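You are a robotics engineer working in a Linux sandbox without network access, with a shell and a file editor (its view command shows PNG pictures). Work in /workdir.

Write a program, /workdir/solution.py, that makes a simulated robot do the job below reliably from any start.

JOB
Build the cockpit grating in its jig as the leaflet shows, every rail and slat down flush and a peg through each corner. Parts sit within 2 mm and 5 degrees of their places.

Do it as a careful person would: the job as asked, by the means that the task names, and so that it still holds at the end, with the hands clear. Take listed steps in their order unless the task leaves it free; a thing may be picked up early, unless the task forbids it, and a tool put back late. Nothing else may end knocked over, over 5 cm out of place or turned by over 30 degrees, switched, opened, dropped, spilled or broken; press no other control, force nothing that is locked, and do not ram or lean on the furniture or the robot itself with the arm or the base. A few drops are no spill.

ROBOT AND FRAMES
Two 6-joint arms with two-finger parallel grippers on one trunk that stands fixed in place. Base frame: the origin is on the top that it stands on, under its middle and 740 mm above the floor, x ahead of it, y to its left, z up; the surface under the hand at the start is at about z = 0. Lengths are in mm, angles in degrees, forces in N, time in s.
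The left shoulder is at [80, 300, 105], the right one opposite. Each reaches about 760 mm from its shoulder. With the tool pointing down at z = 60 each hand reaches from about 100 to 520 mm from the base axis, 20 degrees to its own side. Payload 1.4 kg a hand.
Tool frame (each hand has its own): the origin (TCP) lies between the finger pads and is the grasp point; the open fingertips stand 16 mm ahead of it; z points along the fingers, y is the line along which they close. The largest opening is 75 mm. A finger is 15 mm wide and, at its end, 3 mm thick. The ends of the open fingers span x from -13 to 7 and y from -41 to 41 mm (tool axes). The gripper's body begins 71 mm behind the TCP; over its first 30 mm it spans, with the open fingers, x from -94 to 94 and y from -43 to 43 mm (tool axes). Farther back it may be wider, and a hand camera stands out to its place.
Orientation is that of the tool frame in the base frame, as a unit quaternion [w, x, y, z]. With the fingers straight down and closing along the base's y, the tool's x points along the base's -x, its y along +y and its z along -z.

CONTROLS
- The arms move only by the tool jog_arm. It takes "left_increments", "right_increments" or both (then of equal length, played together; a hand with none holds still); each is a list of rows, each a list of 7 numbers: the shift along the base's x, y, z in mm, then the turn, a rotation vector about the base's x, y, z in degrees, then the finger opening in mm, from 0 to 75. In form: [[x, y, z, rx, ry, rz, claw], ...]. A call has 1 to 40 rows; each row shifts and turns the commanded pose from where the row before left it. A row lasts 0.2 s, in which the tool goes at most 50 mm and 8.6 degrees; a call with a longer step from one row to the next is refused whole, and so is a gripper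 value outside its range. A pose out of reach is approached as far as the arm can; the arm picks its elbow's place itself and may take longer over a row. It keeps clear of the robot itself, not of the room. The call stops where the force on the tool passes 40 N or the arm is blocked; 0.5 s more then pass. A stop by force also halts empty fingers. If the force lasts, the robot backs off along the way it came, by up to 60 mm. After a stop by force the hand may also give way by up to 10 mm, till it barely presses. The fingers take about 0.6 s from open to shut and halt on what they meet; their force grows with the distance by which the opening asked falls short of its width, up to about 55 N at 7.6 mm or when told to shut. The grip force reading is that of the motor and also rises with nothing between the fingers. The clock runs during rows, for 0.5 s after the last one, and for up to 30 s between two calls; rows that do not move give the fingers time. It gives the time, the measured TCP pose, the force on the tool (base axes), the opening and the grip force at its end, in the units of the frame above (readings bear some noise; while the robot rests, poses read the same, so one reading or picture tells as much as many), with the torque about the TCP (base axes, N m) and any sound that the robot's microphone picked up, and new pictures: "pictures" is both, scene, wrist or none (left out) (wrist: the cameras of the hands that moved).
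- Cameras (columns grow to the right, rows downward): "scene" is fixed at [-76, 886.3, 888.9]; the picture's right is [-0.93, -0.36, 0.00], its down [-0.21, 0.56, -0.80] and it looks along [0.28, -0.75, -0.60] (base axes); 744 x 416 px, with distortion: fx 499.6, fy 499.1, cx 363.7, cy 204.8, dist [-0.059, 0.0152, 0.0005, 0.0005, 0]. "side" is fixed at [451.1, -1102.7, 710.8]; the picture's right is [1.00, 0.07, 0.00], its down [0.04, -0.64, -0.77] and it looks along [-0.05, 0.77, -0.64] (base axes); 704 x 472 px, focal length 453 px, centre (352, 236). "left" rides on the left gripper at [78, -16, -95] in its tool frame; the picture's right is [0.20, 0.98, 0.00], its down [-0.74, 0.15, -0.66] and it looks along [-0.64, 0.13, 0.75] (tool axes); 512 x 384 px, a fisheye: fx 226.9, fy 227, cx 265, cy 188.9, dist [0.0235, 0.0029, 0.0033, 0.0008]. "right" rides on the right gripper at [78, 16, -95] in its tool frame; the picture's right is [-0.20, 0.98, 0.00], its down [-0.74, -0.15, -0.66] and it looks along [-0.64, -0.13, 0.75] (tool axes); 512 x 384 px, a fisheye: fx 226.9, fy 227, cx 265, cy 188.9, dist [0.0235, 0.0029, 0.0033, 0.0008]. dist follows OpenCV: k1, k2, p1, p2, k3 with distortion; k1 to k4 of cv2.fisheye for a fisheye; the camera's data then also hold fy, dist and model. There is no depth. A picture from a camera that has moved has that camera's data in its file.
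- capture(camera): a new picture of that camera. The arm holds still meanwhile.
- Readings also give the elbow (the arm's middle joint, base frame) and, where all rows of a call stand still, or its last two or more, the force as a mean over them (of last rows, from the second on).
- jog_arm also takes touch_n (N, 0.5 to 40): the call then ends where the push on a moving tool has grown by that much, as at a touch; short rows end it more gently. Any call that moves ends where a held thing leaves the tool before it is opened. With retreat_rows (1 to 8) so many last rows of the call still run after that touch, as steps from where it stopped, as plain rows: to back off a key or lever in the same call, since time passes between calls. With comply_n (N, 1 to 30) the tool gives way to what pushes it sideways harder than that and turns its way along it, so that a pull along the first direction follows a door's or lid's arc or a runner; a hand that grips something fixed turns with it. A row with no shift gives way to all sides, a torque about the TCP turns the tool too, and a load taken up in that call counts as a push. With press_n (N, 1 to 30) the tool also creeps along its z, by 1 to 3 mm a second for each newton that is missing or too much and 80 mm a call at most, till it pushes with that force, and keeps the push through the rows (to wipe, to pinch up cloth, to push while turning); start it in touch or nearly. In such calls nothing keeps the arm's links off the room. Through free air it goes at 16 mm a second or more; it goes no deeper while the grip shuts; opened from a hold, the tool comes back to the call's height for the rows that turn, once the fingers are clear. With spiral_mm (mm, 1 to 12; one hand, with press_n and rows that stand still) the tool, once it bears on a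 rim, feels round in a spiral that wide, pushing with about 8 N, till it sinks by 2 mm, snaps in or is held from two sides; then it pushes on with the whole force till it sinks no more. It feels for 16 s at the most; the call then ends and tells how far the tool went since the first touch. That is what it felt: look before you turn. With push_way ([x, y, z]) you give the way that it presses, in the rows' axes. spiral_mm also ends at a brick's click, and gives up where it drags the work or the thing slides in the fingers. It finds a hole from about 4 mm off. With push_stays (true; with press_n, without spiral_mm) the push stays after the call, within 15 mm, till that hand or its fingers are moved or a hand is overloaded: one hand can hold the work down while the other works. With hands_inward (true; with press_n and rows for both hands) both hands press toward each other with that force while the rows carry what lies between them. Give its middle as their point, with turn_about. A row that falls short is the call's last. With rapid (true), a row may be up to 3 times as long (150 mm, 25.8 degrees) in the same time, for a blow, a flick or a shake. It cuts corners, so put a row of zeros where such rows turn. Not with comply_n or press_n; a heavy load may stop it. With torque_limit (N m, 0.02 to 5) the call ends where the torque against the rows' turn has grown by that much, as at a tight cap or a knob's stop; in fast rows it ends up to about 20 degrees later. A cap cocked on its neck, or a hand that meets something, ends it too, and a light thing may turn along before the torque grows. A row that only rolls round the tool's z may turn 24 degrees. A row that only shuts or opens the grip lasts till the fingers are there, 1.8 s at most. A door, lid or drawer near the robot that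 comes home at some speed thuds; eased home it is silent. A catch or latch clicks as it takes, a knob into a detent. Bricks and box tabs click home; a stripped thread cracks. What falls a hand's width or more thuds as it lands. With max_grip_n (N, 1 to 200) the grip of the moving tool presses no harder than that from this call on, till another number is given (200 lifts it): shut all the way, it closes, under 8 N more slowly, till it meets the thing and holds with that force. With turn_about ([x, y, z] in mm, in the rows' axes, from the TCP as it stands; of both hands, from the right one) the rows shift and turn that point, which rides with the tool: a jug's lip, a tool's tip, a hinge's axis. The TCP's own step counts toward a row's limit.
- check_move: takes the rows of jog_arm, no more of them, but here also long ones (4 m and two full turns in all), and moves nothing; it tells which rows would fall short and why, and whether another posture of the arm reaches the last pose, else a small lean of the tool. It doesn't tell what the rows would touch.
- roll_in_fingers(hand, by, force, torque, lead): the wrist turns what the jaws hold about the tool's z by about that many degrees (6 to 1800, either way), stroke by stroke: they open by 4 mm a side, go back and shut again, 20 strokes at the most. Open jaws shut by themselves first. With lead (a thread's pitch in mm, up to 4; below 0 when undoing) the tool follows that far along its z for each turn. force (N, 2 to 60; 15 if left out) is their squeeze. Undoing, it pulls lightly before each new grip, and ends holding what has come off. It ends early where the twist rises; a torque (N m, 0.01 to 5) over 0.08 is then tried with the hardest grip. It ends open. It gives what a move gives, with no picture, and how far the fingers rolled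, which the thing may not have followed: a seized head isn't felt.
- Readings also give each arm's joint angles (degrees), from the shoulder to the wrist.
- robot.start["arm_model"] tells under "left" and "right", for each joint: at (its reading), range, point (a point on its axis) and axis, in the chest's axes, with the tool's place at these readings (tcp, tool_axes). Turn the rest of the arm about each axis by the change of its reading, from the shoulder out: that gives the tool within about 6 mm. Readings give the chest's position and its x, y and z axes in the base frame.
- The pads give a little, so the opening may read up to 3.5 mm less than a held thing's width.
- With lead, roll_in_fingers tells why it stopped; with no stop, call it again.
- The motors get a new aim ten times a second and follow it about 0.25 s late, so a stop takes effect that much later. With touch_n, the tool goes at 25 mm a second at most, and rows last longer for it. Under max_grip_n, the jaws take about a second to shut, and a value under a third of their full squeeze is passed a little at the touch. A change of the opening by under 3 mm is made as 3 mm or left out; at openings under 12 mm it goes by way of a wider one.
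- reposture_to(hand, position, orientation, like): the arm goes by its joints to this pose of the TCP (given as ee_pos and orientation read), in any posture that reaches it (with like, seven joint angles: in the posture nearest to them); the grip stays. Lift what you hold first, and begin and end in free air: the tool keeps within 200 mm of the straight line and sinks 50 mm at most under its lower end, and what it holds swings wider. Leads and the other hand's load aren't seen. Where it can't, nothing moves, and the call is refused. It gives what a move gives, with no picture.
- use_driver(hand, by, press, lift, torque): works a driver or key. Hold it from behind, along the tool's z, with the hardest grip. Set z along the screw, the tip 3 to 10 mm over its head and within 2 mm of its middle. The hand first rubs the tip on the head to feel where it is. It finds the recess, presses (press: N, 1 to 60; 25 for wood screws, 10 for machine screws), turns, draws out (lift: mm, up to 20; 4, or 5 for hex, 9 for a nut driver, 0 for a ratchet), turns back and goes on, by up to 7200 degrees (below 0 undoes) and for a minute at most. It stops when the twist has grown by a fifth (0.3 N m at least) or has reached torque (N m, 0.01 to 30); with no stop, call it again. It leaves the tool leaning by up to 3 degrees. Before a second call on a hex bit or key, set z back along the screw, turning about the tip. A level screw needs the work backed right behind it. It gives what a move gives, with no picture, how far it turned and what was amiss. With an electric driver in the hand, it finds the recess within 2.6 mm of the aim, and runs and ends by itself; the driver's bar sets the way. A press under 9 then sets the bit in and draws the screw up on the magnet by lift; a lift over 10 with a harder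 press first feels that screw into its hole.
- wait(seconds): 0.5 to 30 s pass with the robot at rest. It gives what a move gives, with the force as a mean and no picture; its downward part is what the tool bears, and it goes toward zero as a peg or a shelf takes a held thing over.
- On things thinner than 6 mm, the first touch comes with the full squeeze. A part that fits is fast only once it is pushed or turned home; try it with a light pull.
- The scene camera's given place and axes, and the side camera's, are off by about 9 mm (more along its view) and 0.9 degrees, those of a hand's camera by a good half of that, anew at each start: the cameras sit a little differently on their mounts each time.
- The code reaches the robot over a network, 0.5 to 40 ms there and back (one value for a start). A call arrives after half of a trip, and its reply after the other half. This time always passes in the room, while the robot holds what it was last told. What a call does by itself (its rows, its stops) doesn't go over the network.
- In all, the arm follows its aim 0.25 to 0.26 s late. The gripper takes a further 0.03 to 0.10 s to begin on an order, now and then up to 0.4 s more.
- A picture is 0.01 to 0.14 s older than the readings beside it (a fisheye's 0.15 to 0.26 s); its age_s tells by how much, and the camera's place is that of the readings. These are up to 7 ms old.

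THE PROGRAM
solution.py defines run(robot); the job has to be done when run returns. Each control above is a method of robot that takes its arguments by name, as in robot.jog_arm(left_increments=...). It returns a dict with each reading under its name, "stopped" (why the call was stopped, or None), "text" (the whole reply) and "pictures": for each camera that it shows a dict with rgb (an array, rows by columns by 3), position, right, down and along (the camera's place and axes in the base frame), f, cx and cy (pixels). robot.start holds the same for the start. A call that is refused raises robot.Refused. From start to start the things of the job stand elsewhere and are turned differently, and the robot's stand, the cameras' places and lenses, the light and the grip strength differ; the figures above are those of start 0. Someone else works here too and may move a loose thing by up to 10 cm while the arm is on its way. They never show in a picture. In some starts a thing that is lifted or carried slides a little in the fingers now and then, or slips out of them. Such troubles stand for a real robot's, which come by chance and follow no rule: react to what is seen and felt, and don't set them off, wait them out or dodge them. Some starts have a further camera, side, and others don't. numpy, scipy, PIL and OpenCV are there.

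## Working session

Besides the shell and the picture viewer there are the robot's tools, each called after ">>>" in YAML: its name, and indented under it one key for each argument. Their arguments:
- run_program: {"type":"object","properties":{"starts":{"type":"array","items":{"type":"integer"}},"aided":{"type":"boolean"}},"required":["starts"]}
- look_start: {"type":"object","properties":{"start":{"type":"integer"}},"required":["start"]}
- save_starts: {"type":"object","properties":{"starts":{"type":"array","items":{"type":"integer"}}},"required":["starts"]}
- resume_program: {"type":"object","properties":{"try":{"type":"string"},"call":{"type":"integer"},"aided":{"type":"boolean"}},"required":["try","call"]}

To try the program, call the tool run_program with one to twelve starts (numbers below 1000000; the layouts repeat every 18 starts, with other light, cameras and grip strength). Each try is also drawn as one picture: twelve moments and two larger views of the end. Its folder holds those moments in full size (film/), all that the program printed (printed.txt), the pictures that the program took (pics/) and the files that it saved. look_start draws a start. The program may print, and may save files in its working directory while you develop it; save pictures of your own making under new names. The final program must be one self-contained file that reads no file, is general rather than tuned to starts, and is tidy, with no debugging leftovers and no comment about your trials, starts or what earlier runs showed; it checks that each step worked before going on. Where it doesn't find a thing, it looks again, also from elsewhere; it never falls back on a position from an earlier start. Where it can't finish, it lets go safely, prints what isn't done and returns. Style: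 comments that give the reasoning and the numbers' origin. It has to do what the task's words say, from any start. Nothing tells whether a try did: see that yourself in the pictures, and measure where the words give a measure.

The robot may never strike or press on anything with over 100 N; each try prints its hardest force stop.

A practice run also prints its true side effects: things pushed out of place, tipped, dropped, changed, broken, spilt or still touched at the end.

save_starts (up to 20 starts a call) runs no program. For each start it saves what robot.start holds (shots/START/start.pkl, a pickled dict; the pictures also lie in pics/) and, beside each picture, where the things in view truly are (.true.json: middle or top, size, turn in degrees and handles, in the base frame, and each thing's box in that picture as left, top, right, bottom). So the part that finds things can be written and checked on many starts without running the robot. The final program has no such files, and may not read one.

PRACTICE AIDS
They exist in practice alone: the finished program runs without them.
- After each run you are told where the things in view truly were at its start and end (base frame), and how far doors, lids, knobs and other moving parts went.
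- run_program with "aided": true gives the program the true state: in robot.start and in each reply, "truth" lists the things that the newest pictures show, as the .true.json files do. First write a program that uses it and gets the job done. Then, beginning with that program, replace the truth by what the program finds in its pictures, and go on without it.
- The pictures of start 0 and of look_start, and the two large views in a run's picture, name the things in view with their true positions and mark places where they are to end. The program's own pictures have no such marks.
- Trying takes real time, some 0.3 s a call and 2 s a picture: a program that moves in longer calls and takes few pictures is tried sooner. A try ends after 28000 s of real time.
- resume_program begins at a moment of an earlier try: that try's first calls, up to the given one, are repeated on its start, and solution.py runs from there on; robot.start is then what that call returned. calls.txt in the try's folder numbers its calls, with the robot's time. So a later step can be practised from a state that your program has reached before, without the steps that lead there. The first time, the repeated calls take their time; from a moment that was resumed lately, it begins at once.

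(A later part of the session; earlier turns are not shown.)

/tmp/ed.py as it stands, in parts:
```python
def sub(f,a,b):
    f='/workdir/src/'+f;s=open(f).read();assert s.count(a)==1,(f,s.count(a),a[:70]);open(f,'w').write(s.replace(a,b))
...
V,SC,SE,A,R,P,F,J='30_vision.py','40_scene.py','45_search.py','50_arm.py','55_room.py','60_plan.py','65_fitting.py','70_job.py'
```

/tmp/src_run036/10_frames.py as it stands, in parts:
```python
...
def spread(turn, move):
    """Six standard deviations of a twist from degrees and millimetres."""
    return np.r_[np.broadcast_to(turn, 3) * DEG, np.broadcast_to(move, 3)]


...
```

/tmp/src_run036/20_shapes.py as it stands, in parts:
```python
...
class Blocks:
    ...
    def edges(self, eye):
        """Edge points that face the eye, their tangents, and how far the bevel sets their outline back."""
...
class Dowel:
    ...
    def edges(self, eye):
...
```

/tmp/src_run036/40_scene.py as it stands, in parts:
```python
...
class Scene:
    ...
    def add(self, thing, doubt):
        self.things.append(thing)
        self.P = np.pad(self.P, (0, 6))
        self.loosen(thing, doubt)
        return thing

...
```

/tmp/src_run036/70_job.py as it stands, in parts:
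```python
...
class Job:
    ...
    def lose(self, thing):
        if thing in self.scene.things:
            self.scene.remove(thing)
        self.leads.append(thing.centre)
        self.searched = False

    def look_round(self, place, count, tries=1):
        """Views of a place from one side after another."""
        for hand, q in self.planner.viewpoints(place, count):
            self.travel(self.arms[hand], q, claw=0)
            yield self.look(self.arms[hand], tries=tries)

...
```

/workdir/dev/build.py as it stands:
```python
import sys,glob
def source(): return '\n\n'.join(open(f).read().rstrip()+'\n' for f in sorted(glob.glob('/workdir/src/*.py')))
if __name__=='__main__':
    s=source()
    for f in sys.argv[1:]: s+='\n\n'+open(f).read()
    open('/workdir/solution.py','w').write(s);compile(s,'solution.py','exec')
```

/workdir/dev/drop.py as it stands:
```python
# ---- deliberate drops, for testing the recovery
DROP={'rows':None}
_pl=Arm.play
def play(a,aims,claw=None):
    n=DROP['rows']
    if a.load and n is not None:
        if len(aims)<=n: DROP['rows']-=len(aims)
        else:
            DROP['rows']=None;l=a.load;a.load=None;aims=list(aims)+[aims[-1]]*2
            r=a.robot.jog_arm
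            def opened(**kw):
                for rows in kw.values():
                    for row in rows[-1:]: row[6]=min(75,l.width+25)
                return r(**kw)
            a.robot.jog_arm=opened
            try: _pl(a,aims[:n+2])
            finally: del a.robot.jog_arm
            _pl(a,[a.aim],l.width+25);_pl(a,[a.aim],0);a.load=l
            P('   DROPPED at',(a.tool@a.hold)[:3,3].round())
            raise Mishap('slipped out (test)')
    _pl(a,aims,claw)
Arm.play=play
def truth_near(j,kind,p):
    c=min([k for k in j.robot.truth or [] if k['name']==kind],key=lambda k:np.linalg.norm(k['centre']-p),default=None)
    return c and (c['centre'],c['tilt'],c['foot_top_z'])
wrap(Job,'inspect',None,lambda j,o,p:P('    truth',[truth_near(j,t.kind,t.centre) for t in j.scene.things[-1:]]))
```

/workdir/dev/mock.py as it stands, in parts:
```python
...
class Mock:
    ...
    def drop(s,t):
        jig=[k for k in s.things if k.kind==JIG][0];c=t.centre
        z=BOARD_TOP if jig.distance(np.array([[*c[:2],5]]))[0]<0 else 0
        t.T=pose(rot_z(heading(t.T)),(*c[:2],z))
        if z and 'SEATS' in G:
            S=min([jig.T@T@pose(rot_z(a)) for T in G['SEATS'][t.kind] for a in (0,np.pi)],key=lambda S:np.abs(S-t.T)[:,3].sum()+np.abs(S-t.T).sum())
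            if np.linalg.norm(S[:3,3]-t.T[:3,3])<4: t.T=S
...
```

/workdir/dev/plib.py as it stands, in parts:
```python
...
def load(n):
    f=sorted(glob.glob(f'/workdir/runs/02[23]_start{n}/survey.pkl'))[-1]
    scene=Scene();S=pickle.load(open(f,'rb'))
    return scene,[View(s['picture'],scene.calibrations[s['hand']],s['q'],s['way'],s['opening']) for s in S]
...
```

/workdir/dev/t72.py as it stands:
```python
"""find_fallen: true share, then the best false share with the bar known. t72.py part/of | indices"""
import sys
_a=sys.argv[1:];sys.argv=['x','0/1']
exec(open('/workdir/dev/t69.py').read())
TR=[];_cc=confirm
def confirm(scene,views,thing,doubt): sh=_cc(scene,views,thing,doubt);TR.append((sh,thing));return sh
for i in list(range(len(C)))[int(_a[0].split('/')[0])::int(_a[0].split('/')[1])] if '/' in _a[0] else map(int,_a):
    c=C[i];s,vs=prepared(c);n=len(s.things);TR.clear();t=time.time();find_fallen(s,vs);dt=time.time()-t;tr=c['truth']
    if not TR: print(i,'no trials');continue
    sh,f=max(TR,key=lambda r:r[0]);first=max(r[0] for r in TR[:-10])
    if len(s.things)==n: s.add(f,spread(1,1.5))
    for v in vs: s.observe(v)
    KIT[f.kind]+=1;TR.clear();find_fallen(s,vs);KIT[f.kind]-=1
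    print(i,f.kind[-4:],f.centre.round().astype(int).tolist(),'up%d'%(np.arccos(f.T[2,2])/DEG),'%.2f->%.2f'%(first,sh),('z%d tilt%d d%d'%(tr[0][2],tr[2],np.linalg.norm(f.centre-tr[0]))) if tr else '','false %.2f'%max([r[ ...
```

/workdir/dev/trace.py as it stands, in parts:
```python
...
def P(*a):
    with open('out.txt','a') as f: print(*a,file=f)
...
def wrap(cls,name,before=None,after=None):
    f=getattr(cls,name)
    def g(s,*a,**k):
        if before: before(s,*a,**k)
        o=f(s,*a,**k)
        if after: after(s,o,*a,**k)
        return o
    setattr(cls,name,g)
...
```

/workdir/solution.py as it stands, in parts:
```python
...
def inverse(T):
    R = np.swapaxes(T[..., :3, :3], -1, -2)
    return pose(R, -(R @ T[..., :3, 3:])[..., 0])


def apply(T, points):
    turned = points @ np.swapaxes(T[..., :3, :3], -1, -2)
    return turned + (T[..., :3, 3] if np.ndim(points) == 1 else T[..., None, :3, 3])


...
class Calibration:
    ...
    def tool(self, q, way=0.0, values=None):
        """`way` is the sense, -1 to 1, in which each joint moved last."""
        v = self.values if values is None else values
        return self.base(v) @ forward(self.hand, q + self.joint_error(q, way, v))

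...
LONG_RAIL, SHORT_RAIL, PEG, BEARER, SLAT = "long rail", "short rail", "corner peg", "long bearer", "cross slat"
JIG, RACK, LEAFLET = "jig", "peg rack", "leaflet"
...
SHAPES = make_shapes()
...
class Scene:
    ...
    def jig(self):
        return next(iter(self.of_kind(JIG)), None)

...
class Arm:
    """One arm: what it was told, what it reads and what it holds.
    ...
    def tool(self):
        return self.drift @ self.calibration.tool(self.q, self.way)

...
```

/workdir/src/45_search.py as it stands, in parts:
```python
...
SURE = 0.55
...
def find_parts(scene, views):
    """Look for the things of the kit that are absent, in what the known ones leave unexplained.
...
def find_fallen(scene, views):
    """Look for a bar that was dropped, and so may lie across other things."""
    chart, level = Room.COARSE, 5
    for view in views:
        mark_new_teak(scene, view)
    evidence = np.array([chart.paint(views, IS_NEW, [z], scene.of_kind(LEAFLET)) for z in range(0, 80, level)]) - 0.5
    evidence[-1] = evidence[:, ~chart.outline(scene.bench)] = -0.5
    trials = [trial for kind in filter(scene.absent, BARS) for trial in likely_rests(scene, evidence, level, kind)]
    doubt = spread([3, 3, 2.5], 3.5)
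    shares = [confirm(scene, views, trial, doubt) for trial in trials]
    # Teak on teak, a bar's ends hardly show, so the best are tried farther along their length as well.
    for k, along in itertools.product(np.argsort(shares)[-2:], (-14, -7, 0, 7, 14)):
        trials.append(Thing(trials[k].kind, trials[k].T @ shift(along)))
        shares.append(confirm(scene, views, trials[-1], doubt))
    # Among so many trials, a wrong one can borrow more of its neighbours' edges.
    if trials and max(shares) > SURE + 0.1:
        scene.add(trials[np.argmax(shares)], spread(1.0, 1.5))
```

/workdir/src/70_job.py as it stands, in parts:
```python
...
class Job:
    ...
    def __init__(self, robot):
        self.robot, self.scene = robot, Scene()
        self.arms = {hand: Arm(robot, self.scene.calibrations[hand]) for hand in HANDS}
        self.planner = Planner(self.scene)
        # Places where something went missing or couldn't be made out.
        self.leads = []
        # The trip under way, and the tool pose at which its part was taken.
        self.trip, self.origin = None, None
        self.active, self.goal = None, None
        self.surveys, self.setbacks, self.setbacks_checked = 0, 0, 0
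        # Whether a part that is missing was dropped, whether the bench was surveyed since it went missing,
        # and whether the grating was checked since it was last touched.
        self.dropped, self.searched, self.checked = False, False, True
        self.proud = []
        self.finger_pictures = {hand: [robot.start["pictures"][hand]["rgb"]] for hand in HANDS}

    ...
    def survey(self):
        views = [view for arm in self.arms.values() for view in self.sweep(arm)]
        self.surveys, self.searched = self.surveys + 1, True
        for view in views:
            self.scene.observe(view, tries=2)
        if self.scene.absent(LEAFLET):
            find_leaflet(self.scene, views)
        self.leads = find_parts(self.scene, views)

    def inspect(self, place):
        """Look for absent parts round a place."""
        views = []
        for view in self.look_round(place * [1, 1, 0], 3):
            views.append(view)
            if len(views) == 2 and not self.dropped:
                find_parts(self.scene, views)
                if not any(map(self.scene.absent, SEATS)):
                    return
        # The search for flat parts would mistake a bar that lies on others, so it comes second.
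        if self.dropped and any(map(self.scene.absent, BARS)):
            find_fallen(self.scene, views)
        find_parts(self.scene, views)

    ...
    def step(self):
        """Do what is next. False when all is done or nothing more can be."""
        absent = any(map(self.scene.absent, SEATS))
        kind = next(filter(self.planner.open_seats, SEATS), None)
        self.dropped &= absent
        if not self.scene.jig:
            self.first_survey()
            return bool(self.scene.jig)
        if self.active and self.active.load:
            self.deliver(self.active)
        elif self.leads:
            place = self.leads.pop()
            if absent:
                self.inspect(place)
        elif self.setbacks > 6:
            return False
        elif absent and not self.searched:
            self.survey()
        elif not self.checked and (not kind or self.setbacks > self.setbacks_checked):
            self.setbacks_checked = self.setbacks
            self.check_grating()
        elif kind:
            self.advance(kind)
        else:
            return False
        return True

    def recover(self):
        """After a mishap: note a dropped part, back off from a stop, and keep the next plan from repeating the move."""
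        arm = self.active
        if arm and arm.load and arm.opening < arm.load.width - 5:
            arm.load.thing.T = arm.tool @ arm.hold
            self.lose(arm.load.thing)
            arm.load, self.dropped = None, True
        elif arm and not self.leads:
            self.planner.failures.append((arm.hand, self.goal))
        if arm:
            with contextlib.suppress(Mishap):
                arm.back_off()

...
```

```bash
cd /workdir && python - <<'EOF'
exec(open('/tmp/ed.py').read())
sub(SE,'''    """Look for a bar that was dropped, and so may lie across other things."""
''','''    """Look for a bar that was dropped, and so may lie across other things. If it's in doubt, returns where it may be."""
''')
sub(SE,'''    # Among so many trials, a wrong one can borrow more of its neighbours' edges.
    if trials and max(shares) > SURE + 0.1:
        scene.add(trials[np.argmax(shares)], spread(1.0, 1.5))''','''    if trials and max(shares) <= SURE:
        return trials[np.argmax(shares)].centre
    if trials:
        scene.add(trials[np.argmax(shares)], spread(1.0, 1.5))
    return None''')
sub(J,'''        # Whether a part that is missing was dropped, whether the bench was surveyed since it went missing,
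        # and whether the grating was checked since it was last touched.
        self.dropped, self.searched, self.checked = False, False, True
''','''        # Where the parts that are missing were dropped, whether the bench was surveyed since they went missing,
        # and whether the grating was checked since it was last touched.
        self.dropped, self.searched, self.checked = [], False, True
''')
sub(J,'''        self.leads = find_parts(self.scene, views)

    def inspect''','''        self.leads = find_parts(self.scene, views) + self.dropped

    def inspect''')
sub(J,'''            find_fallen(self.scene, views)
''','''            place = find_fallen(self.scene, views)
            if place is not None:
                find_fallen(self.scene, list(self.look_round(place, 3)))
''')
sub(J,'''        self.dropped &= absent
''','''        if not absent:
            self.dropped = []
''')
sub(J,'''            self.lose(arm.load.thing)
            arm.load, self.dropped = None, True
''','''            self.lose(arm.load.thing)
            self.dropped.append(arm.load.thing.centre)
            arm.load = None
''')
EOF
cat src/50_arm.py src/65_fitting.py
```

```text
# ---------------------------------------------------------------- driving an arm

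class Mishap(Exception):
    """A step didn't go as planned; the job goes on from what is then seen."""


class Arm:
    """One arm: what it was told, what it reads and what it holds.

    The joints are springs with dry friction. A joint that moves trails its `aim` by its
    friction, and it gives under weight; that `sag` is learnt on the way.
    """
    PLAY = 0.12 * DEG                                              # a joint's smallest useful step
    STIFFNESS = np.array([80, 80, 80, 10, 10, 10]) * 1e3           # N mm a radian, from pressing on the jig

    def __init__(self, robot, calibration):
        self.robot, self.calibration, self.hand = robot, calibration, calibration.hand
        self.reply = robot.start
        self.q = read_joints(self.reply, self.hand)
        self.aim, self.way, self.sag = self.q.copy(), np.zeros(6), np.zeros(6)
        self.claw, self.load, self.retreat = min(self.opening, 75.0), None, None
        # By how much the last picture showed the hand to be off its calibrated pose; it holds nearby.
        self.drift = np.eye(4)

    @property
    def opening(self):
        return self.reply[self.hand + "_grip_width"]

    @property
    def tool(self):
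        return self.drift @ self.calibration.tool(self.q, self.way)

    @property
    def hold(self):
        """The load's pose in the tool frame."""
        return self.calibration.mount() @ self.load.grasp

    def joints(self, T):
        """The readings at this tool pose, once the backlash is taken up on the way there."""
        T = inverse(self.drift) @ T
        step = self.calibration.joints(T, self.way) - self.q
        return self.calibration.joints(T, np.where(np.abs(step) > self.PLAY, np.sign(step), self.way))

    def friction(self, q):
        """How far each joint trails a slow aim; the shoulder's friction grows with the torque on it."""
        torque = abs(self.calibration.gravity_torque(q)[0] + Calibration.MEAN_TORQUE[0])
        return np.array([0.22, 0.21 + 0.05 * torque, 0.37, 0.25, 0.3, 0.22]) * DEG

    def lift(self, q):
        """What to add to an aim against the weight of the arm and of its load."""
        if not self.load:
            return self.sag
        middle = apply(self.calibration.tool(q) @ self.hold, self.load.thing.middle)
        return self.sag + self.strain(q, middle, (0, 0, self.load.weight))

    def play(self, aims, claw=None):
        """Run a row for each of these commanded joint angles."""
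        if not np.isfinite(aims).all():
            raise Mishap("a pose is out of reach")
        self.claw = self.claw if claw is None else float(claw)
        chain = [self.aim]
        for aim in np.clip(aims, JOINT_MIN - 1.5 * DEG, JOINT_MAX + 1.5 * DEG):
            chain += list(np.linspace(chain[-1], aim, 2 + int(self.length([chain[-1], aim], 46, 8)[0]))[1:])
        for first in range(0, len(chain) - 1, 40):
            chunk = chain[first:first + 41]
            rows = [[*twist[3:].tolist(), *(twist[:3] / DEG).tolist(), self.claw] for twist in self.twists(chunk)]
            self.reply = self.robot.jog_arm(**{self.hand + "_increments": rows})
            self.follow_backlash(np.array(chunk), read_joints(self.reply, self.hand))
            cut_short = self.reply["stopped"] or re.search("out of reach|would meet", self.reply["text"])
            # After a stop the robot goes on from where it is.
            self.aim = self.q.copy() if cut_short else chunk[-1]
            if self.load and self.opening < self.load.width - 5:
                raise Mishap(f"the {self.load.thing.kind} slipped out")
            if cut_short:
                self.retreat = chain[max(0, first + np.abs(chunk - self.q).max(1).argmin() - 2)]
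                raise Mishap("the arm was stopped")

    def back_off(self):
        """After a stop, go back a little along the way that led to it."""
        retreat, self.retreat = self.retreat, None
        if retreat is not None:
            self.follow([retreat], 12)

    def twists(self, points):
        poses = forward(self.hand, np.array(points))
        return np.array([twist_between(a, b, a[:3, 3]) for a, b in zip(poses, poses[1:])])

    def length(self, points, stride, turn):
        """How many rows of so many millimetres and degrees each step between these joint angles takes."""
        return (np.linalg.norm(self.twists(points).reshape(-1, 2, 3), axis=2) / [turn * DEG, stride]).max(1)

    def follow_backlash(self, aims, end):
        """Note the sense in which each joint moved last on its way to `end`."""
        trail, slack = [self.q], 1.8 * self.friction(end)
        for aim in aims[1:-1] - self.lift(end):
            trail.append(np.clip(trail[-1], aim - slack, aim + slack))
        for step in np.diff([*trail, end], axis=0):
            self.way = np.clip(self.way + step / self.PLAY, -1, 1)
        self.q = end

    def paced(self, points, stride):
        """Joint angles along a polyline, one for each row, eased at both ends."""
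        points = np.array([self.q, *points])
        fine = np.concatenate([np.linspace(a, b, 8, endpoint=False) for a, b in zip(points, points[1:])] + [points[-1:]])
        along = np.r_[0, np.cumsum(self.length(fine, stride, min(6.5, stride / 3)) + 1e-9)]
        pace = np.r_[0.4, np.ones(max(0, int(along[-1] - 0.5))), 0.75, 0.35]
        return np.array([np.interp(np.cumsum(pace) / pace.sum() * along[-1], along, joint) for joint in fine.T]).T

    def follow(self, points, stride=38.0, claw=None):
        """Go along a polyline of joint angles through free air, with each aim ahead by the friction."""
        if not np.isfinite(points).all():
            raise Mishap("a pose is out of reach")
        aims, q, sense, lead = [], self.q, np.zeros(6), self.aim - self.q
        for goal in self.paced(points, stride):
            sense = np.where(np.abs(goal - q) > self.PLAY, np.sign(goal - q), sense)
            q = np.where(sense * (goal - q) > 0, goal, q)
            aims.append(q + np.where(sense, self.lift(goal) + self.friction(goal) * sense, lead))
        # The joints creep on for most of a second, and a picture is a quarter of a second old.
        self.play(aims + aims[-1:] * 2, claw)
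        # Most of a miss is stick and slip, which doesn't recur.
        self.sag += 0.3 * np.abs(sense) * np.clip(q - self.q, -DEG, DEG)

    def glide(self, T, stride=12.0, within=np.inf, corrections=3):
        """Go straight to a tool pose, and correct till the fingertips are within so many millimetres of it."""
        start = self.tool
        self.follow([self.joints(blend(start, T, share)) for share in (1 / 3, 2 / 3, 1)], stride)
        for _ in range(corrections):
            if self.miss(T) > within:
                self.follow([self.joints(T)], stride)

    def miss(self, T):
        """How far the fingertips, or the corners of the load, are from where they would be at this tool pose."""
        points = apply(self.hold, self.load.thing.box) if self.load else TIP[None]
        return np.linalg.norm(apply(self.tool, points) - apply(T, points), axis=1).max()

    def strain(self, q, point, force):
        """What to add to an aim so that the hand, staying at q, pushes with this force at this point."""
        frames = links(self.hand, q)
        point = apply(frames[-1] @ inverse(self.calibration.tool(q)), point)
        return np.array([T[:3, axis] @ np.cross(point - T[:3, 3], force)
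                         for T, axis in zip(frames, (2, 1, 1, 1, 0, 2))]) / self.STIFFNESS

    def work(self, steps):
        """Go through steps in touch with something: each a tool pose, a point, the force there, and its rows."""
        aims, last, lead = [self.aim], self.q, self.aim - self.q - self.lift(self.q)
        for T, point, force, rows in steps:
            q = self.joints(T)
            strain = self.strain(q, point, force)
            # The lead over a joint's friction changes sides as far as the joint is to move or push the other way.
            friction = self.friction(q)
            lead = np.clip(lead + 3 * (q - last + strain), -friction, friction)
            aims += list(np.linspace(aims[-1], q + self.lift(q) + lead + strain, rows + 1)[1:])
            last = q
        self.play(aims[1:])

    def relax(self):
        """Stop pushing."""
        self.play(np.linspace(self.aim, self.q + self.lift(self.q), 3)[1:])

    def grip(self, claw):
        self.play([self.aim], claw)

    def raised(self, T, height):
        """This tool pose lifted, and leant outward as little as the arm's reach demands."""
        tip = apply(T, TIP)
        axis = unit(np.cross(tip - ARM_BASE[self.hand], [0, 0, 1]))
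        poses = np.array([shift(z=height) @ motion(np.r_[axis * lean * DEG, 0, 0, 0], tip) @ T for lean in range(40)])
        return poses[np.argmax(np.minimum(self.calibration.spare(self.joints(poses)), DEG))]

    def view(self):
        picture = self.robot.capture(camera=self.hand)["pictures"][self.hand]
        return View(picture, self.calibration, self.q, self.way, self.opening)
# ---------------------------------------------------------------- how a part is worked into its seat
# The joints have under half a millimetre of play and no lead-in, and the arm is good to one or
# two. So a part comes down tilted and a little to one side, till its low edge hangs in the opening;
# is pushed across till that edge meets the wall; and is levelled against the wall.
# A step is the part's x, y, z, roll and pitch from its seat, the force on it, and the rows it takes.

ASIDE, PRESS, SHOVE = 4.0, 4.0, 6.0


def into_corner(ends, sides, roll, pitch):
    """For a bar whose ends meet their walls at the height `ends`, and then its sides at `sides`."""
    return [(ASIDE, ASIDE, ends, roll, -pitch, 0, 0, -PRESS, 3),
            (0, ASIDE, ends - 2, roll, -pitch, -SHOVE, 0, -PRESS, 4),
            (0, ASIDE, sides + 1, roll, 0, -0.6 * SHOVE, 0, -PRESS, 4),
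            (0, 0, sides, roll, 0, 0, -SHOVE, -PRESS, 4),
            (0, 0, sides - 3, 0, 0, 0, -SHOVE, -PRESS, 4),
            (0, 0, 0, 0, 0, 0, -0.4 * SHOVE, -6, 3)]


def wiggle(height, sideways, down):
    """Press, with a sideways force that goes round, to free what hangs on an edge."""
    return [(0, 0, height, 0, 0, sideways * np.cos(a), sideways * np.sin(a), -down, 2) for a in np.arange(5) * np.pi / 2]


STOP_HEIGHT, HALF = STOP_TOP - BOARD_TOP, BAR_HEIGHT / 2
FITTING = {
    LONG_RAIL: into_corner(STOP_HEIGHT, STOP_HEIGHT, 7, 1),
    SHORT_RAIL: into_corner(HALF, STOP_HEIGHT, 0, 1.5),
    # A bearer's body finds its way between the short rails while it hangs free; then its tongues seek the pockets.
    BEARER: [(ASIDE, 6.5, BAR_HEIGHT - 1, 0, -3, 0, 0, 0, 2),
             (0, 6.5, BAR_HEIGHT - 1, 0, -3, -4, 0, 0, 4),
             (0, 6.5, HALF + 4, 0, 0, -3, 0, -1, 5),
             (0, 6, HALF + 1, 11, 0, 0, 0, -6, 5),
             (0, 0, HALF, 11, 0, 0, -8, -6, 6),
             (0, 0, HALF - 3, 0, 0, 0, -8, -6, 5),
             (0, 0, 0, 0, 0, 0, -0.4 * SHOVE, -6, 3)],
    # A slat finds the bearers' notches first, and then slides along in them till its own notches drop over the bearers.
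    SLAT: [(ASIDE, ASIDE, BAR_HEIGHT, 8, 0, 0, 0, -PRESS, 3),
           (ASIDE, 0, BAR_HEIGHT - 1, 8, 0, 0, -SHOVE, -PRESS, 4),
           (ASIDE, 0, BAR_HEIGHT - 4, 0, 0, 0, -SHOVE, -PRESS, 4),
           (ASIDE, 0, HALF + 4.5, 0, -5.5, 0, -0.3 * SHOVE, -2.5, 4),
           (0, 0, HALF + 4, 0, -5.5, -SHOVE, 0, -2.5, 6),
           (0, 0, HALF - 3, 0, 0, -0.6 * SHOVE, 0, -PRESS, 5),
           (0, 0, 0, 0, 0, 0, 0, -6, 3)],
    PEG: [(3.5, 0, BAR_HEIGHT - 0.5, 0, -13, 0, 0, -PRESS, 3),
          (0, 0, BAR_HEIGHT - 1, 0, -13, -4, 0, -PRESS, 4),
          (0, 0, BAR_HEIGHT - 4, 0, 0, -3, 0, -0.7 * PRESS, 5),
          (0, 0, HALF + 3, 0, 0, 0, 0, 0, 3),
          (0, 0, HALF - 1, 0, 0, 0, 0, -2, 2),
          (0, 0, 0, 0, 0, 0, 0, -PRESS, 4)]}
# The signs by which a fitting may be mirrored. A short rail has a wall only on its inner side till it is nearly down.
MIRRORS = {kind: list(itertools.product((1, -1), (-1,) if kind == SHORT_RAIL else (1, -1))) for kind in FITTING}


def pry(angle):
    """Take a peg from the upper rail's hole into the lower one's, which may be a millimetre to one side.

    It leans by the 3 degrees that the upper hole allows and is pushed across, upper rail and all, with
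    its low edge ahead. That edge catches in the lower hole, which a level foot would skate over.
    """
    x, y = np.cos(angle), np.sin(angle)
    return [(0, 0, HALF - 1.5, -3 * y, 3 * x, 4 * x, 4 * y, -2, 5), (0, 0, HALF - 5, -1.5 * y, 1.5 * x, 2 * x, 2 * y, -3, 2)]


def as_steps(rows, along=1, across=1):
    """Offsets from the seat, forces and rows, mirrored by these two signs."""
    rows = np.array(rows) * [along, across, 1, across, along, along, across, 1, 1]
    return [(pose(rot_y(row[4] * DEG) @ rot_x(row[3] * DEG), row[:3]), row[5:8], int(row[8])) for row in rows]


def fitting_steps(kind, along, across):
    """The first step is where the part touches down."""
    if kind == PEG:
        # A peg has no length or width, so its second sign stands for a quarter turn of the way in.
        turn = pose(rot_z((1 - across) * np.pi / 4))
        return [(turn @ offset @ inverse(turn), turn[:3, :3] @ force, rows)
                for offset, force, rows in as_steps(FITTING[PEG], along)]
    return as_steps(FITTING[kind] + wiggle(0, 4, 9) + [(0, 0, 0, 0, 0, 0, 0, -5, 2)], along, across)
```

```bash
cd /workdir && cat > dev/z_over.py <<'EOF'
exec(open('/workdir/dev/drop.py').read())
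TMAX=2300
_rng=np.random.default_rng(int(time.time()*1000)%2**31+os.getpid());_left={'n':0,'armed':None,'job':None}
CHANCE={LONG_RAIL:0.1,SHORT_RAIL:0.2,PEG:0.0,BEARER:0.3,SLAT:0.35}
def arming(j,a,place,gap,number):
    _left['job']=j;_left['armed']=None
    if _rng.random()<CHANCE[a.load.thing.kind] and _left['n']<4: _left['armed']=_rng.uniform(-40,45)
wrap(Job,'put_in',arming)
_pl2=Arm.play
def play2(a,aims,claw=None):
    if a.load and _left['armed'] is not None:
        j=_left['job'];c=apply(inverse(j.scene.jig.T)@a.calibration.tool(np.array(aims))@a.hold,a.load.thing.middle)
        inside=(np.abs(c[:,:2])<SHAPES[JIG].hi[:2]+_left['armed']).all(1)
        if inside.any(): DROP['rows']=int(min(inside.argmax(),len(aims)-1));_left['armed']=None;_left['n']+=1
    _pl2(a,aims,claw)
Arm.play=play2
def _disarm(j,*a): DROP.update(rows=None);_left['armed']=None
wrap(Job,'work_in',_disarm);wrap(Job,'let_go',_disarm)
_ff=find_fallen
def find_fallen(scene,views):
    n=len(scene.things);o=_ff(scene,views);P('    FALLEN',len(scene.things)>n,o);return o
EOF
python dev/build.py dev/trace.py dev/z_over.py && python -c "import ast;ast.parse(open('solution.py').read())" && cat dev/s.py
```

```text
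"""one line per start: a letter code per event, plus the notable lines"""
import sys,glob,re
for d in sorted(glob.glob('/workdir/runs/%s_start%s'%(sys.argv[1],sys.argv[2] if len(sys.argv)>2 else '*'))):
    out=[]
    for l in open(d+'/out.txt'):
        n=(re.search(r'#(\d+)',l) or [0,''])[1]
        if 'FETCH' in l: m=re.search(r'FETCH (\S+) (\w).*askew (\S+)',l);out.append(' %s:%s%s%s'%(n,m[1],m[2],'~' if abs(float(m[3]))>5 else ''))
        elif 'WORK' in l: out.append('W')
        elif 'ran 2 ' in l: out.append('p')
        elif 'SETDOWN' in l: out.append('D')
        elif 'ACCEPT' in l: out.append('+')
        elif 'REJECT' in l: out.append('[%s rej %s]'%(n,l.split()[3]))
        elif 'PRESS' in l: out.append('P')
        elif 'CHECK' in l: out.append(' %s:CHECK'%n)
        elif 'PUTBACK' in l: out.append('B')
        elif 'SLIDE' in l: out.append('~')
        elif 'SWING' in l: out.append(' %s:SWING'%n)
        elif 'LOST' in l: out.append('[%s lost %s]'%(n,l.split()[-1]))
        elif 'INSPECT' in l: out.append('I')
        elif 'SURVEYED' in l: out.append(' S%s%s'%(n,re.search(r'absent (\{.*?\})',l)[1].replace('{}','')))
        elif 'MISHAP' in l: out.append('[%s !%s]'%(n,l.split('Mishap: ')[-1].strip()[-28:]))
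        elif '!!' in l: out.append('[!!%s]'%l.strip()[3:70])
        elif 'END cpu' in l: out.append(' '+l.strip()[:120])
        elif 'Error' in l: out.append(l)
    s=''.join(out);s=re.sub(r'(\[\d+ ![^\]]*\])\1+',r'\1*',s)
    print(d.split('/')[-1],s[:1800],'\n')
```

>>> run_program:
  starts: [1,2,3,5,8,9,12,16]
  aided: true

```text
start 1: the program ran to its end; ended at 1269 s after 656 calls; force stops 0; side effects: none; picture: runs/038_start1/film.png
truly, at the start (base frame, mm): long rail middle [342.0, -27.0, 10.0], turned 180.0 degrees; long rail middle [321.0, 54.0, 10.0], turned 171.0 degrees; short rail middle [160.0, -504.0, 10.0], turned 162.0 degrees; short rail middle [204.0, -332.0, 10.0], turned 83.0 degrees; corner peg middle [550.0, -457.0, 17.0], turned -19.0 degrees; corner peg middle [514.0, -336.0, 17.0], turned 97.0 degrees; corner peg middle [440.0, -316.0, 17.0], turned 110.0 degrees; corner peg middle [568.0, -692.0, 17.0], turned -111.0 degrees; long bearer middle [479.0, 313.0, 10.0], turned -171.0 degrees; long bearer middle [337.0, 155.0, 10.0], turned 4.0 degrees; long bearer middle [361.0, 216.0, 10.0], turned 1.0 degrees; cross slat middle [363.0, -396.0, 11.0], turned -100.0 degrees; cross slat middle [442.0, -441.0, 10.0], turned -101.0 degrees; cross slat middle [250.0, -641.0, 10.0], turned -158.0 degrees; cross slat middle [504.0, -454.0, 10.0], turned -90.0 degrees; cross slat middle [611.0, -495.0, 10.0], turned 86.0 degrees
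truly, at the end (base frame, mm): long rail middle [395.0, -99.0, 22.0], turned 180.0 degrees; long rail middle [396.0, -280.0, 22.0], turned 0.0 degrees; short rail middle [263.0, -190.0, 22.0], turned -90.0 degrees; short rail middle [528.0, -190.0, 22.0], turned 90.0 degrees; corner peg middle [263.0, -100.0, 29.0], turned 41.0 degrees; corner peg middle [263.0, -280.0, 29.0], turned 117.0 degrees; corner peg middle [527.0, -280.0, 29.0], turned 107.0 degrees; corner peg middle [527.0, -100.0, 29.0], turned -51.0 degrees; long bearer middle [395.0, -148.0, 22.0], turned -180.0 degrees; long bearer middle [395.0, -190.0, 22.0], turned 0.0 degrees; long bearer middle [396.0, -232.0, 22.0], turned 0.0 degrees; cross slat middle [354.0, -190.0, 22.0], turned -90.0 degrees; cross slat middle [396.0, -190.0, 22.0], turned -90.0 degrees; cross slat middle [480.0, -190.0, 22.0], turned -90.0 degrees; cross slat middle [438.0, -190.0, 22.0], turned -90.0 degrees; cross slat middle [311.0, -190.0, 22.0], turned 90.0 degrees
The grating is built.

start 2: the program ran to its end; ended at 1245 s after 619 calls; force stops 0; side effects: none; picture: runs/038_start2/film.png
truly, at the start (base frame, mm): long rail middle [243.0, 5.0, 10.0], turned 177.0 degrees; long rail middle [337.0, 98.0, 10.0], turned -1.0 degrees; short rail middle [220.0, -372.0, 10.0], turned 87.0 degrees; short rail middle [124.0, -491.0, 10.0], turned -114.0 degrees; corner peg middle [570.0, -390.0, 17.0], turned 109.0 degrees; corner peg middle [483.0, -545.0, 23.0], turned 165.0 degrees; corner peg middle [420.0, -667.0, 17.0], turned 91.0 degrees; long bearer middle [430.0, 174.0, 10.0], turned 1.0 degrees; long bearer middle [304.0, 235.0, 10.0], turned 11.0 degrees; long bearer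 middle [250.0, 342.0, 10.0], turned 159.0 degrees; cross slat middle [277.0, -412.0, 10.0], turned -85.0 degrees; cross slat middle [346.0, -355.0, 10.0], turned -101.0 degrees; cross slat middle [415.0, -364.0, 10.0], turned -98.0 degrees; cross slat middle [477.0, -383.0, 10.0], turned -81.0 degrees; cross slat middle [693.0, -439.0, 10.0], turned 105.0 degrees
truly, at the end (base frame, mm): long rail middle [345.0, -50.0, 22.0], turned 180.0 degrees; long rail middle [344.0, -231.0, 22.0], turned 0.0 degrees; short rail middle [212.0, -140.0, 22.0], turned -90.0 degrees; short rail middle [477.0, -140.0, 22.0], turned 90.0 degrees; corner peg middle [477.0, -50.0, 29.0], turned 153.0 degrees; corner peg middle [477.0, -231.0, 29.0], turned -169.0 degrees; corner peg middle [212.0, -50.0, 29.0], turned -100.0 degrees; corner peg middle [212.0, -230.0, 29.0], turned 164.0 degrees; long bearer middle [344.0, -141.0, 22.0], turned 0.0 degrees; long bearer middle [345.0, -99.0, 22.0], turned 0.0 degrees; long bearer middle [344.0, -183.0, 22.0], turned 0.0 degrees; cross slat middle [260.0, -140.0, 22.0], turned 90.0 degrees; cross slat middle [302.0, -140.0, 22.0], turned -90.0 degrees; cross slat middle [344.0, -140.0, 22.0], turned -90.0 degrees; cross slat middle [428.0, -140.0, 22.0], turned 90.0 degrees; cross slat middle [386.0, -141.0, 22.0], turned -90.0 degrees
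The grating is built.

start 3: the program ran to its end; ended at 1245 s after 650 calls; force stops 0; side effects: none; picture: runs/038_start3/film.png
truly, at the start (base frame, mm): long rail middle [330.0, -24.0, 10.0], turned 175.0 degrees; long rail middle [385.0, 45.0, 10.0], turned 2.0 degrees; short rail middle [196.0, -323.0, 10.0], turned -92.0 degrees; short rail middle [302.0, -489.0, 10.0], turned 88.0 degrees; corner peg middle [414.0, -548.0, 17.0], turned 173.0 degrees; corner peg middle [107.0, -414.0, 17.0], turned -3.0 degrees; corner peg middle [590.0, -540.0, 17.0], turned -178.0 degrees; corner peg middle [240.0, -532.0, 17.0], turned 162.0 degrees; long bearer middle [369.0, 111.0, 10.0], turned 2.0 degrees; long bearer middle [471.0, 155.0, 10.0], turned -1.0 degrees; long bearer middle [337.0, 244.0, 10.0], turned 11.0 degrees; cross slat middle [368.0, -438.0, 10.0], turned -98.0 degrees; cross slat middle [418.0, -425.0, 10.0], turned -87.0 degrees; cross slat middle [467.0, -433.0, 10.0], turned -92.0 degrees; cross slat middle [692.0, -439.0, 10.0], turned -6.0 degrees; cross slat middle [708.0, -593.0, 10.0], turned -60.0 degrees
truly, at the end (base frame, mm): long rail middle [395.0, -100.0, 22.0], turned -180.0 degrees; long rail middle [396.0, -281.0, 22.0], turned 0.0 degrees; short rail middle [528.0, -190.0, 22.0], turned 90.0 degrees; short rail middle [263.0, -190.0, 22.0], turned -90.0 degrees; corner peg middle [527.0, -280.0, 29.0], turned -149.0 degrees; corner peg middle [263.0, -280.0, 29.0], turned 76.0 degrees; corner peg middle [527.0, -100.0, 29.0], turned -143.0 degrees; corner peg middle [263.0, -100.0, 29.0], turned -109.0 degrees; long bearer middle [395.0, -148.0, 22.0], turned 0.0 degrees; long bearer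 middle [396.0, -232.0, 22.0], turned 0.0 degrees; long bearer middle [396.0, -190.0, 22.0], turned 0.0 degrees; cross slat middle [396.0, -191.0, 22.0], turned 90.0 degrees; cross slat middle [438.0, -190.0, 22.0], turned 90.0 degrees; cross slat middle [354.0, -190.0, 22.0], turned 90.0 degrees; cross slat middle [480.0, -190.0, 22.0], turned 90.0 degrees; cross slat middle [312.0, -191.0, 22.0], turned 90.0 degrees
The grating is built.

start 5: the program ran to its end; ended at 2041 s after 1058 calls; force stops 0; side effects: none; picture: runs/038_start5/film.png
truly, at the start (base frame, mm): long rail middle [303.0, -33.0, 10.0], turned 173.0 degrees; long rail middle [374.0, 42.0, 10.0], turned -3.0 degrees; short rail middle [182.0, -509.0, 10.0], turned 144.0 degrees; short rail middle [309.0, -452.0, 10.0], turned 90.0 degrees; corner peg middle [156.0, -367.0, 17.0], turned -108.0 degrees; corner peg middle [341.0, -592.0, 17.0], turned -94.0 degrees; corner peg middle [576.0, -549.0, 17.0], turned 51.0 degrees; corner peg middle [597.0, -515.0, 17.0], turned -4.0 degrees; long bearer middle [336.0, 114.0, 10.0], turned 0.0 degrees; long bearer middle [436.0, 298.0, 10.0], turned -174.0 degrees; long bearer middle [379.0, 212.0, 10.0], turned 166.0 degrees; cross slat middle [377.0, -455.0, 10.0], turned -90.0 degrees; cross slat middle [417.0, -422.0, 10.0], turned -88.0 degrees; cross slat middle [535.0, -425.0, 10.0], turned -95.0 degrees; cross slat middle [707.0, -576.0, 10.0], turned 110.0 degrees; cross slat middle [467.0, -447.0, 10.0], turned 88.0 degrees
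truly, at the end (base frame, mm): long rail middle [396.0, -101.0, 22.0], turned -180.0 degrees; long rail middle [395.0, -281.0, 22.0], turned 0.0 degrees; short rail middle [263.0, -191.0, 22.0], turned -90.0 degrees; short rail middle [528.0, -191.0, 22.0], turned 90.0 degrees; corner peg middle [263.0, -101.0, 29.0], turned -18.0 degrees; corner peg middle [263.0, -281.0, 29.0], turned -38.0 degrees; corner peg middle [527.0, -281.0, 29.0], turned 94.0 degrees; corner peg middle [527.0, -101.0, 29.0], turned 48.0 degrees; long bearer middle [396.0, -149.0, 22.0], turned 0.0 degrees; long bearer middle [396.0, -191.0, 22.0], turned -180.0 degrees; long bearer middle [395.0, -233.0, 22.0], turned 0.0 degrees; cross slat middle [354.0, -191.0, 22.0], turned 90.0 degrees; cross slat middle [438.0, -191.0, 22.0], turned 90.0 degrees; cross slat middle [312.0, -191.0, 22.0], turned -90.0 degrees; cross slat middle [396.0, -191.0, 22.0], turned -90.0 degrees; cross slat middle [480.0, -191.0, 22.0], turned -90.0 degrees
The grating is built.

start 8: the program ran to its end; ended at 244 s after 121 calls; force stops 0; side effects: grating side is still touched; picture: runs/038_start8/film.png
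truly, at the start (base frame, mm): long rail middle [219.0, -50.0, 10.0], turned -178.0 degrees; long rail middle [279.0, 11.0, 10.0], turned 2.0 degrees; short rail middle [0.0, -477.0, 10.0], turned 112.0 degrees; short rail middle [186.0, -425.0, 10.0], turned 80.0 degrees; corner peg middle [427.0, -539.0, 17.0], turned 114.0 degrees; corner peg middle [582.0, -606.0, 17.0], turned -115.0 degrees; corner peg middle [154.0, -593.0, 17.0], turned 99.0 degrees; corner peg middle [142.0, -560.0, 17.0], turned 177.0 degrees; long bearer middle [322.0, 64.0, 10.0], turned 2.0 degrees; long bearer middle [238.0, 113.0, 10.0], turned 2.0 degrees; long bearer middle [278.0, 295.0, 10.0], turned -167.0 degrees; cross slat middle [249.0, -411.0, 10.0], turned -92.0 degrees; cross slat middle [311.0, -465.0, 10.0], turned -79.0 degrees; cross slat middle [403.0, -702.0, 10.0], turned 34.0 degrees; cross slat middle [370.0, -429.0, 10.0], turned 95.0 degrees; cross slat middle [517.0, -523.0, 10.0], turned -87.0 degrees
truly, at the end (base frame, mm): long rail middle [535.0, 274.0, 79.0], turned -147.0 degrees; long rail middle [294.0, -281.0, 22.0], turned 0.0 degrees; short rail middle [0.0, -477.0, 10.0], turned 112.0 degrees; short rail middle [186.0, -425.0, 10.0], turned 80.0 degrees; corner peg middle [427.0, -539.0, 17.0], turned 114.0 degrees; corner peg middle [582.0, -606.0, 17.0], turned -115.0 degrees; corner peg middle [154.0, -593.0, 17.0], turned 99.0 degrees; corner peg middle [142.0, -560.0, 17.0], turned 177.0 degrees; long bearer middle [323.0, 65.0, 10.0], turned 2.0 degrees; long bearer middle [238.0, 113.0, 10.0], turned 2.0 degrees; long bearer middle [278.0, 295.0, 10.0], turned -167.0 degrees; cross slat middle [249.0, -411.0, 10.0], turned -92.0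 degrees; cross slat middle [311.0, -465.0, 10.0], turned -79.0 degrees; cross slat middle [403.0, -702.0, 10.0], turned 34.0 degrees; cross slat middle [370.0, -429.0, 10.0], turned 95.0 degrees; cross slat middle [517.0, -523.0, 10.0], turned -87.0 degrees
stopped by tracer

start 9: the program ran to its end; ended at 2301 s after 1152 calls; force stops 0; side effects: none; picture: runs/038_start9/film.png
truly, at the start (base frame, mm): long rail middle [360.0, -86.0, 10.0], turned -6.0 degrees; long rail middle [371.0, 5.0, 10.0], turned -1.0 degrees; short rail middle [174.0, -376.0, 10.0], turned -106.0 degrees; short rail middle [269.0, -468.0, 10.0], turned 99.0 degrees; corner peg middle [491.0, -563.0, 17.0], turned -80.0 degrees; corner peg middle [317.0, -694.0, 17.0], turned 84.0 degrees; corner peg middle [524.0, -483.0, 17.0], turned 125.0 degrees; corner peg middle [339.0, -560.0, 17.0], turned 15.0 degrees; long bearer middle [395.0, 52.0, 10.0], turned 0.0 degrees; long bearer middle [384.0, 94.0, 10.0], turned 3.0 degrees; long bearer middle [408.0, 230.0, 10.0], turned 169.0 degrees; cross slat middle [375.0, -469.0, 10.0], turned -92.0 degrees; cross slat middle [428.0, -496.0, 10.0], turned -94.0 degrees; cross slat middle [646.0, -606.0, 10.0], turned 164.0 degrees; cross slat middle [430.0, -727.0, 10.0], turned 168.0 degrees; cross slat middle [663.0, -532.0, 10.0], turned 10.0 degrees
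truly, at the end (base frame, mm): long rail middle [396.0, -331.0, 22.0], turned 0.0 degrees; long rail middle [395.0, -149.0, 22.0], turned -180.0 degrees; short rail middle [263.0, -240.0, 22.0], turned -90.0 degrees; short rail middle [528.0, -240.0, 22.0], turned 90.0 degrees; corner peg middle [527.0, -150.0, 29.0], turned -28.0 degrees; corner peg middle [527.0, -330.0, 29.0], turned 147.0 degrees; corner peg middle [263.0, -150.0, 29.0], turned 178.0 degrees; long bearer middle [395.0, -198.0, 22.0], turned 0.0 degrees; long bearer middle [395.0, -282.0, 22.0], turned 0.0 degrees; long bearer middle [395.0, -240.0, 22.0], turned -180.0 degrees; cross slat middle [395.0, -240.0, 22.0], turned 90.0 degrees; cross slat middle [399.0, -388.0, 10.0], turned -2.0 degrees; cross slat middle [479.0, -240.0, 22.0], turned -90.0 degrees; cross slat middle [191.0, -1.0, 10.0], turned 145.0 degrees; cross slat middle [437.0, -240.0, 22.0], turned 90.0 degrees; rim segment middle [200.0, 787.0, 10.0], turned -90.0 degrees
stopped by tracer

start 12: the program ran to its end; ended at 1219 s after 639 calls; force stops 0; side effects: none; picture: runs/038_start12/film.png
truly, at the start (base frame, mm): long rail middle [357.0, -25.0, 10.0], turned 173.0 degrees; long rail middle [395.0, 44.0, 10.0], turned 0.0 degrees; short rail middle [139.0, -524.0, 10.0], turned -160.0 degrees; short rail middle [313.0, -459.0, 10.0], turned 90.0 degrees; corner peg middle [374.0, -328.0, 17.0], turned -37.0 degrees; corner peg middle [238.0, -384.0, 17.0], turned 79.0 degrees; corner peg middle [667.0, -527.0, 17.0], turned 132.0 degrees; corner peg middle [417.0, -383.0, 17.0], turned 118.0 degrees; long bearer middle [413.0, 115.0, 10.0], turned -4.0 degrees; long bearer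 middle [270.0, 315.0, 10.0], turned -25.0 degrees; long bearer middle [357.0, 204.0, 10.0], turned 0.0 degrees; cross slat middle [368.0, -441.0, 10.0], turned -94.0 degrees; cross slat middle [467.0, -388.0, 11.0], turned 81.0 degrees; cross slat middle [538.0, -693.0, 10.0], turned -180.0 degrees; cross slat middle [515.0, -445.0, 10.0], turned -90.0 degrees; cross slat middle [587.0, -465.0, 10.0], turned -78.0 degrees
truly, at the end (base frame, mm): long rail middle [395.0, -100.0, 22.0], turned -180.0 degrees; long rail middle [395.0, -281.0, 22.0], turned 0.0 degrees; short rail middle [263.0, -191.0, 22.0], turned -90.0 degrees; short rail middle [528.0, -190.0, 22.0], turned 90.0 degrees; corner peg middle [263.0, -100.0, 29.0], turned -20.0 degrees; corner peg middle [263.0, -281.0, 29.0], turned 108.0 degrees; corner peg middle [527.0, -100.0, 29.0], turned 167.0 degrees; corner peg middle [527.0, -280.0, 29.0], turned 132.0 degrees; long bearer middle [395.0, -190.0, 22.0], turned 0.0 degrees; long bearer middle [395.0, -232.0, 22.0], turned -180.0 degrees; long bearer middle [395.0, -149.0, 22.0], turned 0.0 degrees; cross slat middle [437.0, -190.0, 22.0], turned -90.0 degrees; cross slat middle [479.0, -190.0, 22.0], turned 90.0 degrees; cross slat middle [312.0, -191.0, 22.0], turned -90.0 degrees; cross slat middle [395.0, -191.0, 22.0], turned 90.0 degrees; cross slat middle [353.0, -191.0, 22.0], turned 90.0 degrees
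The grating is built.

start 16: the program ran to its end; ended at 1637 s after 779 calls; force stops 0; side effects: none; picture: runs/038_start16/film.png
truly, at the start (base frame, mm): long rail middle [361.0, -26.0, 10.0], turned -175.0 degrees; long rail middle [394.0, 48.0, 10.0], turned 0.0 degrees; short rail middle [254.0, -457.0, 10.0], turned -89.0 degrees; short rail middle [338.0, -458.0, 10.0], turned 87.0 degrees; corner peg middle [587.0, -472.0, 17.0], turned 38.0 degrees; corner peg middle [335.0, -643.0, 17.0], turned 96.0 degrees; corner peg middle [518.0, -338.0, 17.0], turned -32.0 degrees; corner peg middle [458.0, -533.0, 17.0], turned -171.0 degrees; long bearer middle [417.0, 99.0, 10.0], turned 0.0 degrees; long bearer middle [416.0, 173.0, 10.0], turned 17.0 degrees; long bearer middle [488.0, 301.0, 10.0], turned 167.0 degrees; cross slat middle [464.0, -707.0, 10.0], turned -34.0 degrees; cross slat middle [177.0, -371.0, 10.0], turned 99.0 degrees; cross slat middle [431.0, -423.0, 10.0], turned 59.0 degrees; cross slat middle [530.0, -462.0, 10.0], turned 89.0 degrees; cross slat middle [662.0, -527.0, 10.0], turned -117.0 degrees
truly, at the end (base frame, mm): long rail middle [395.0, -99.0, 22.0], turned 180.0 degrees; long rail middle [395.0, -280.0, 22.0], turned 0.0 degrees; short rail middle [263.0, -189.0, 22.0], turned -90.0 degrees; short rail middle [528.0, -190.0, 22.0], turned 90.0 degrees; corner peg middle [527.0, -100.0, 29.0], turned 80.0 degrees; corner peg middle [263.0, -279.0, 29.0], turned 160.0 degrees; corner peg middle [263.0, -99.0, 29.0], turned 20.0 degrees; corner peg middle [527.0, -280.0, 29.0], turned -151.0 degrees; long bearer middle [395.0, -190.0, 22.0], turned 0.0 degrees; long bearer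 middle [396.0, -147.0, 22.0], turned 0.0 degrees; long bearer middle [395.0, -232.0, 22.0], turned 180.0 degrees; cross slat middle [437.0, -190.0, 22.0], turned 90.0 degrees; cross slat middle [395.0, -190.0, 22.0], turned 90.0 degrees; cross slat middle [311.0, -189.0, 22.0], turned -90.0 degrees; cross slat middle [479.0, -190.0, 22.0], turned -90.0 degrees; cross slat middle [353.0, -189.0, 22.0], turned -90.0 degrees
The grating is built.
```

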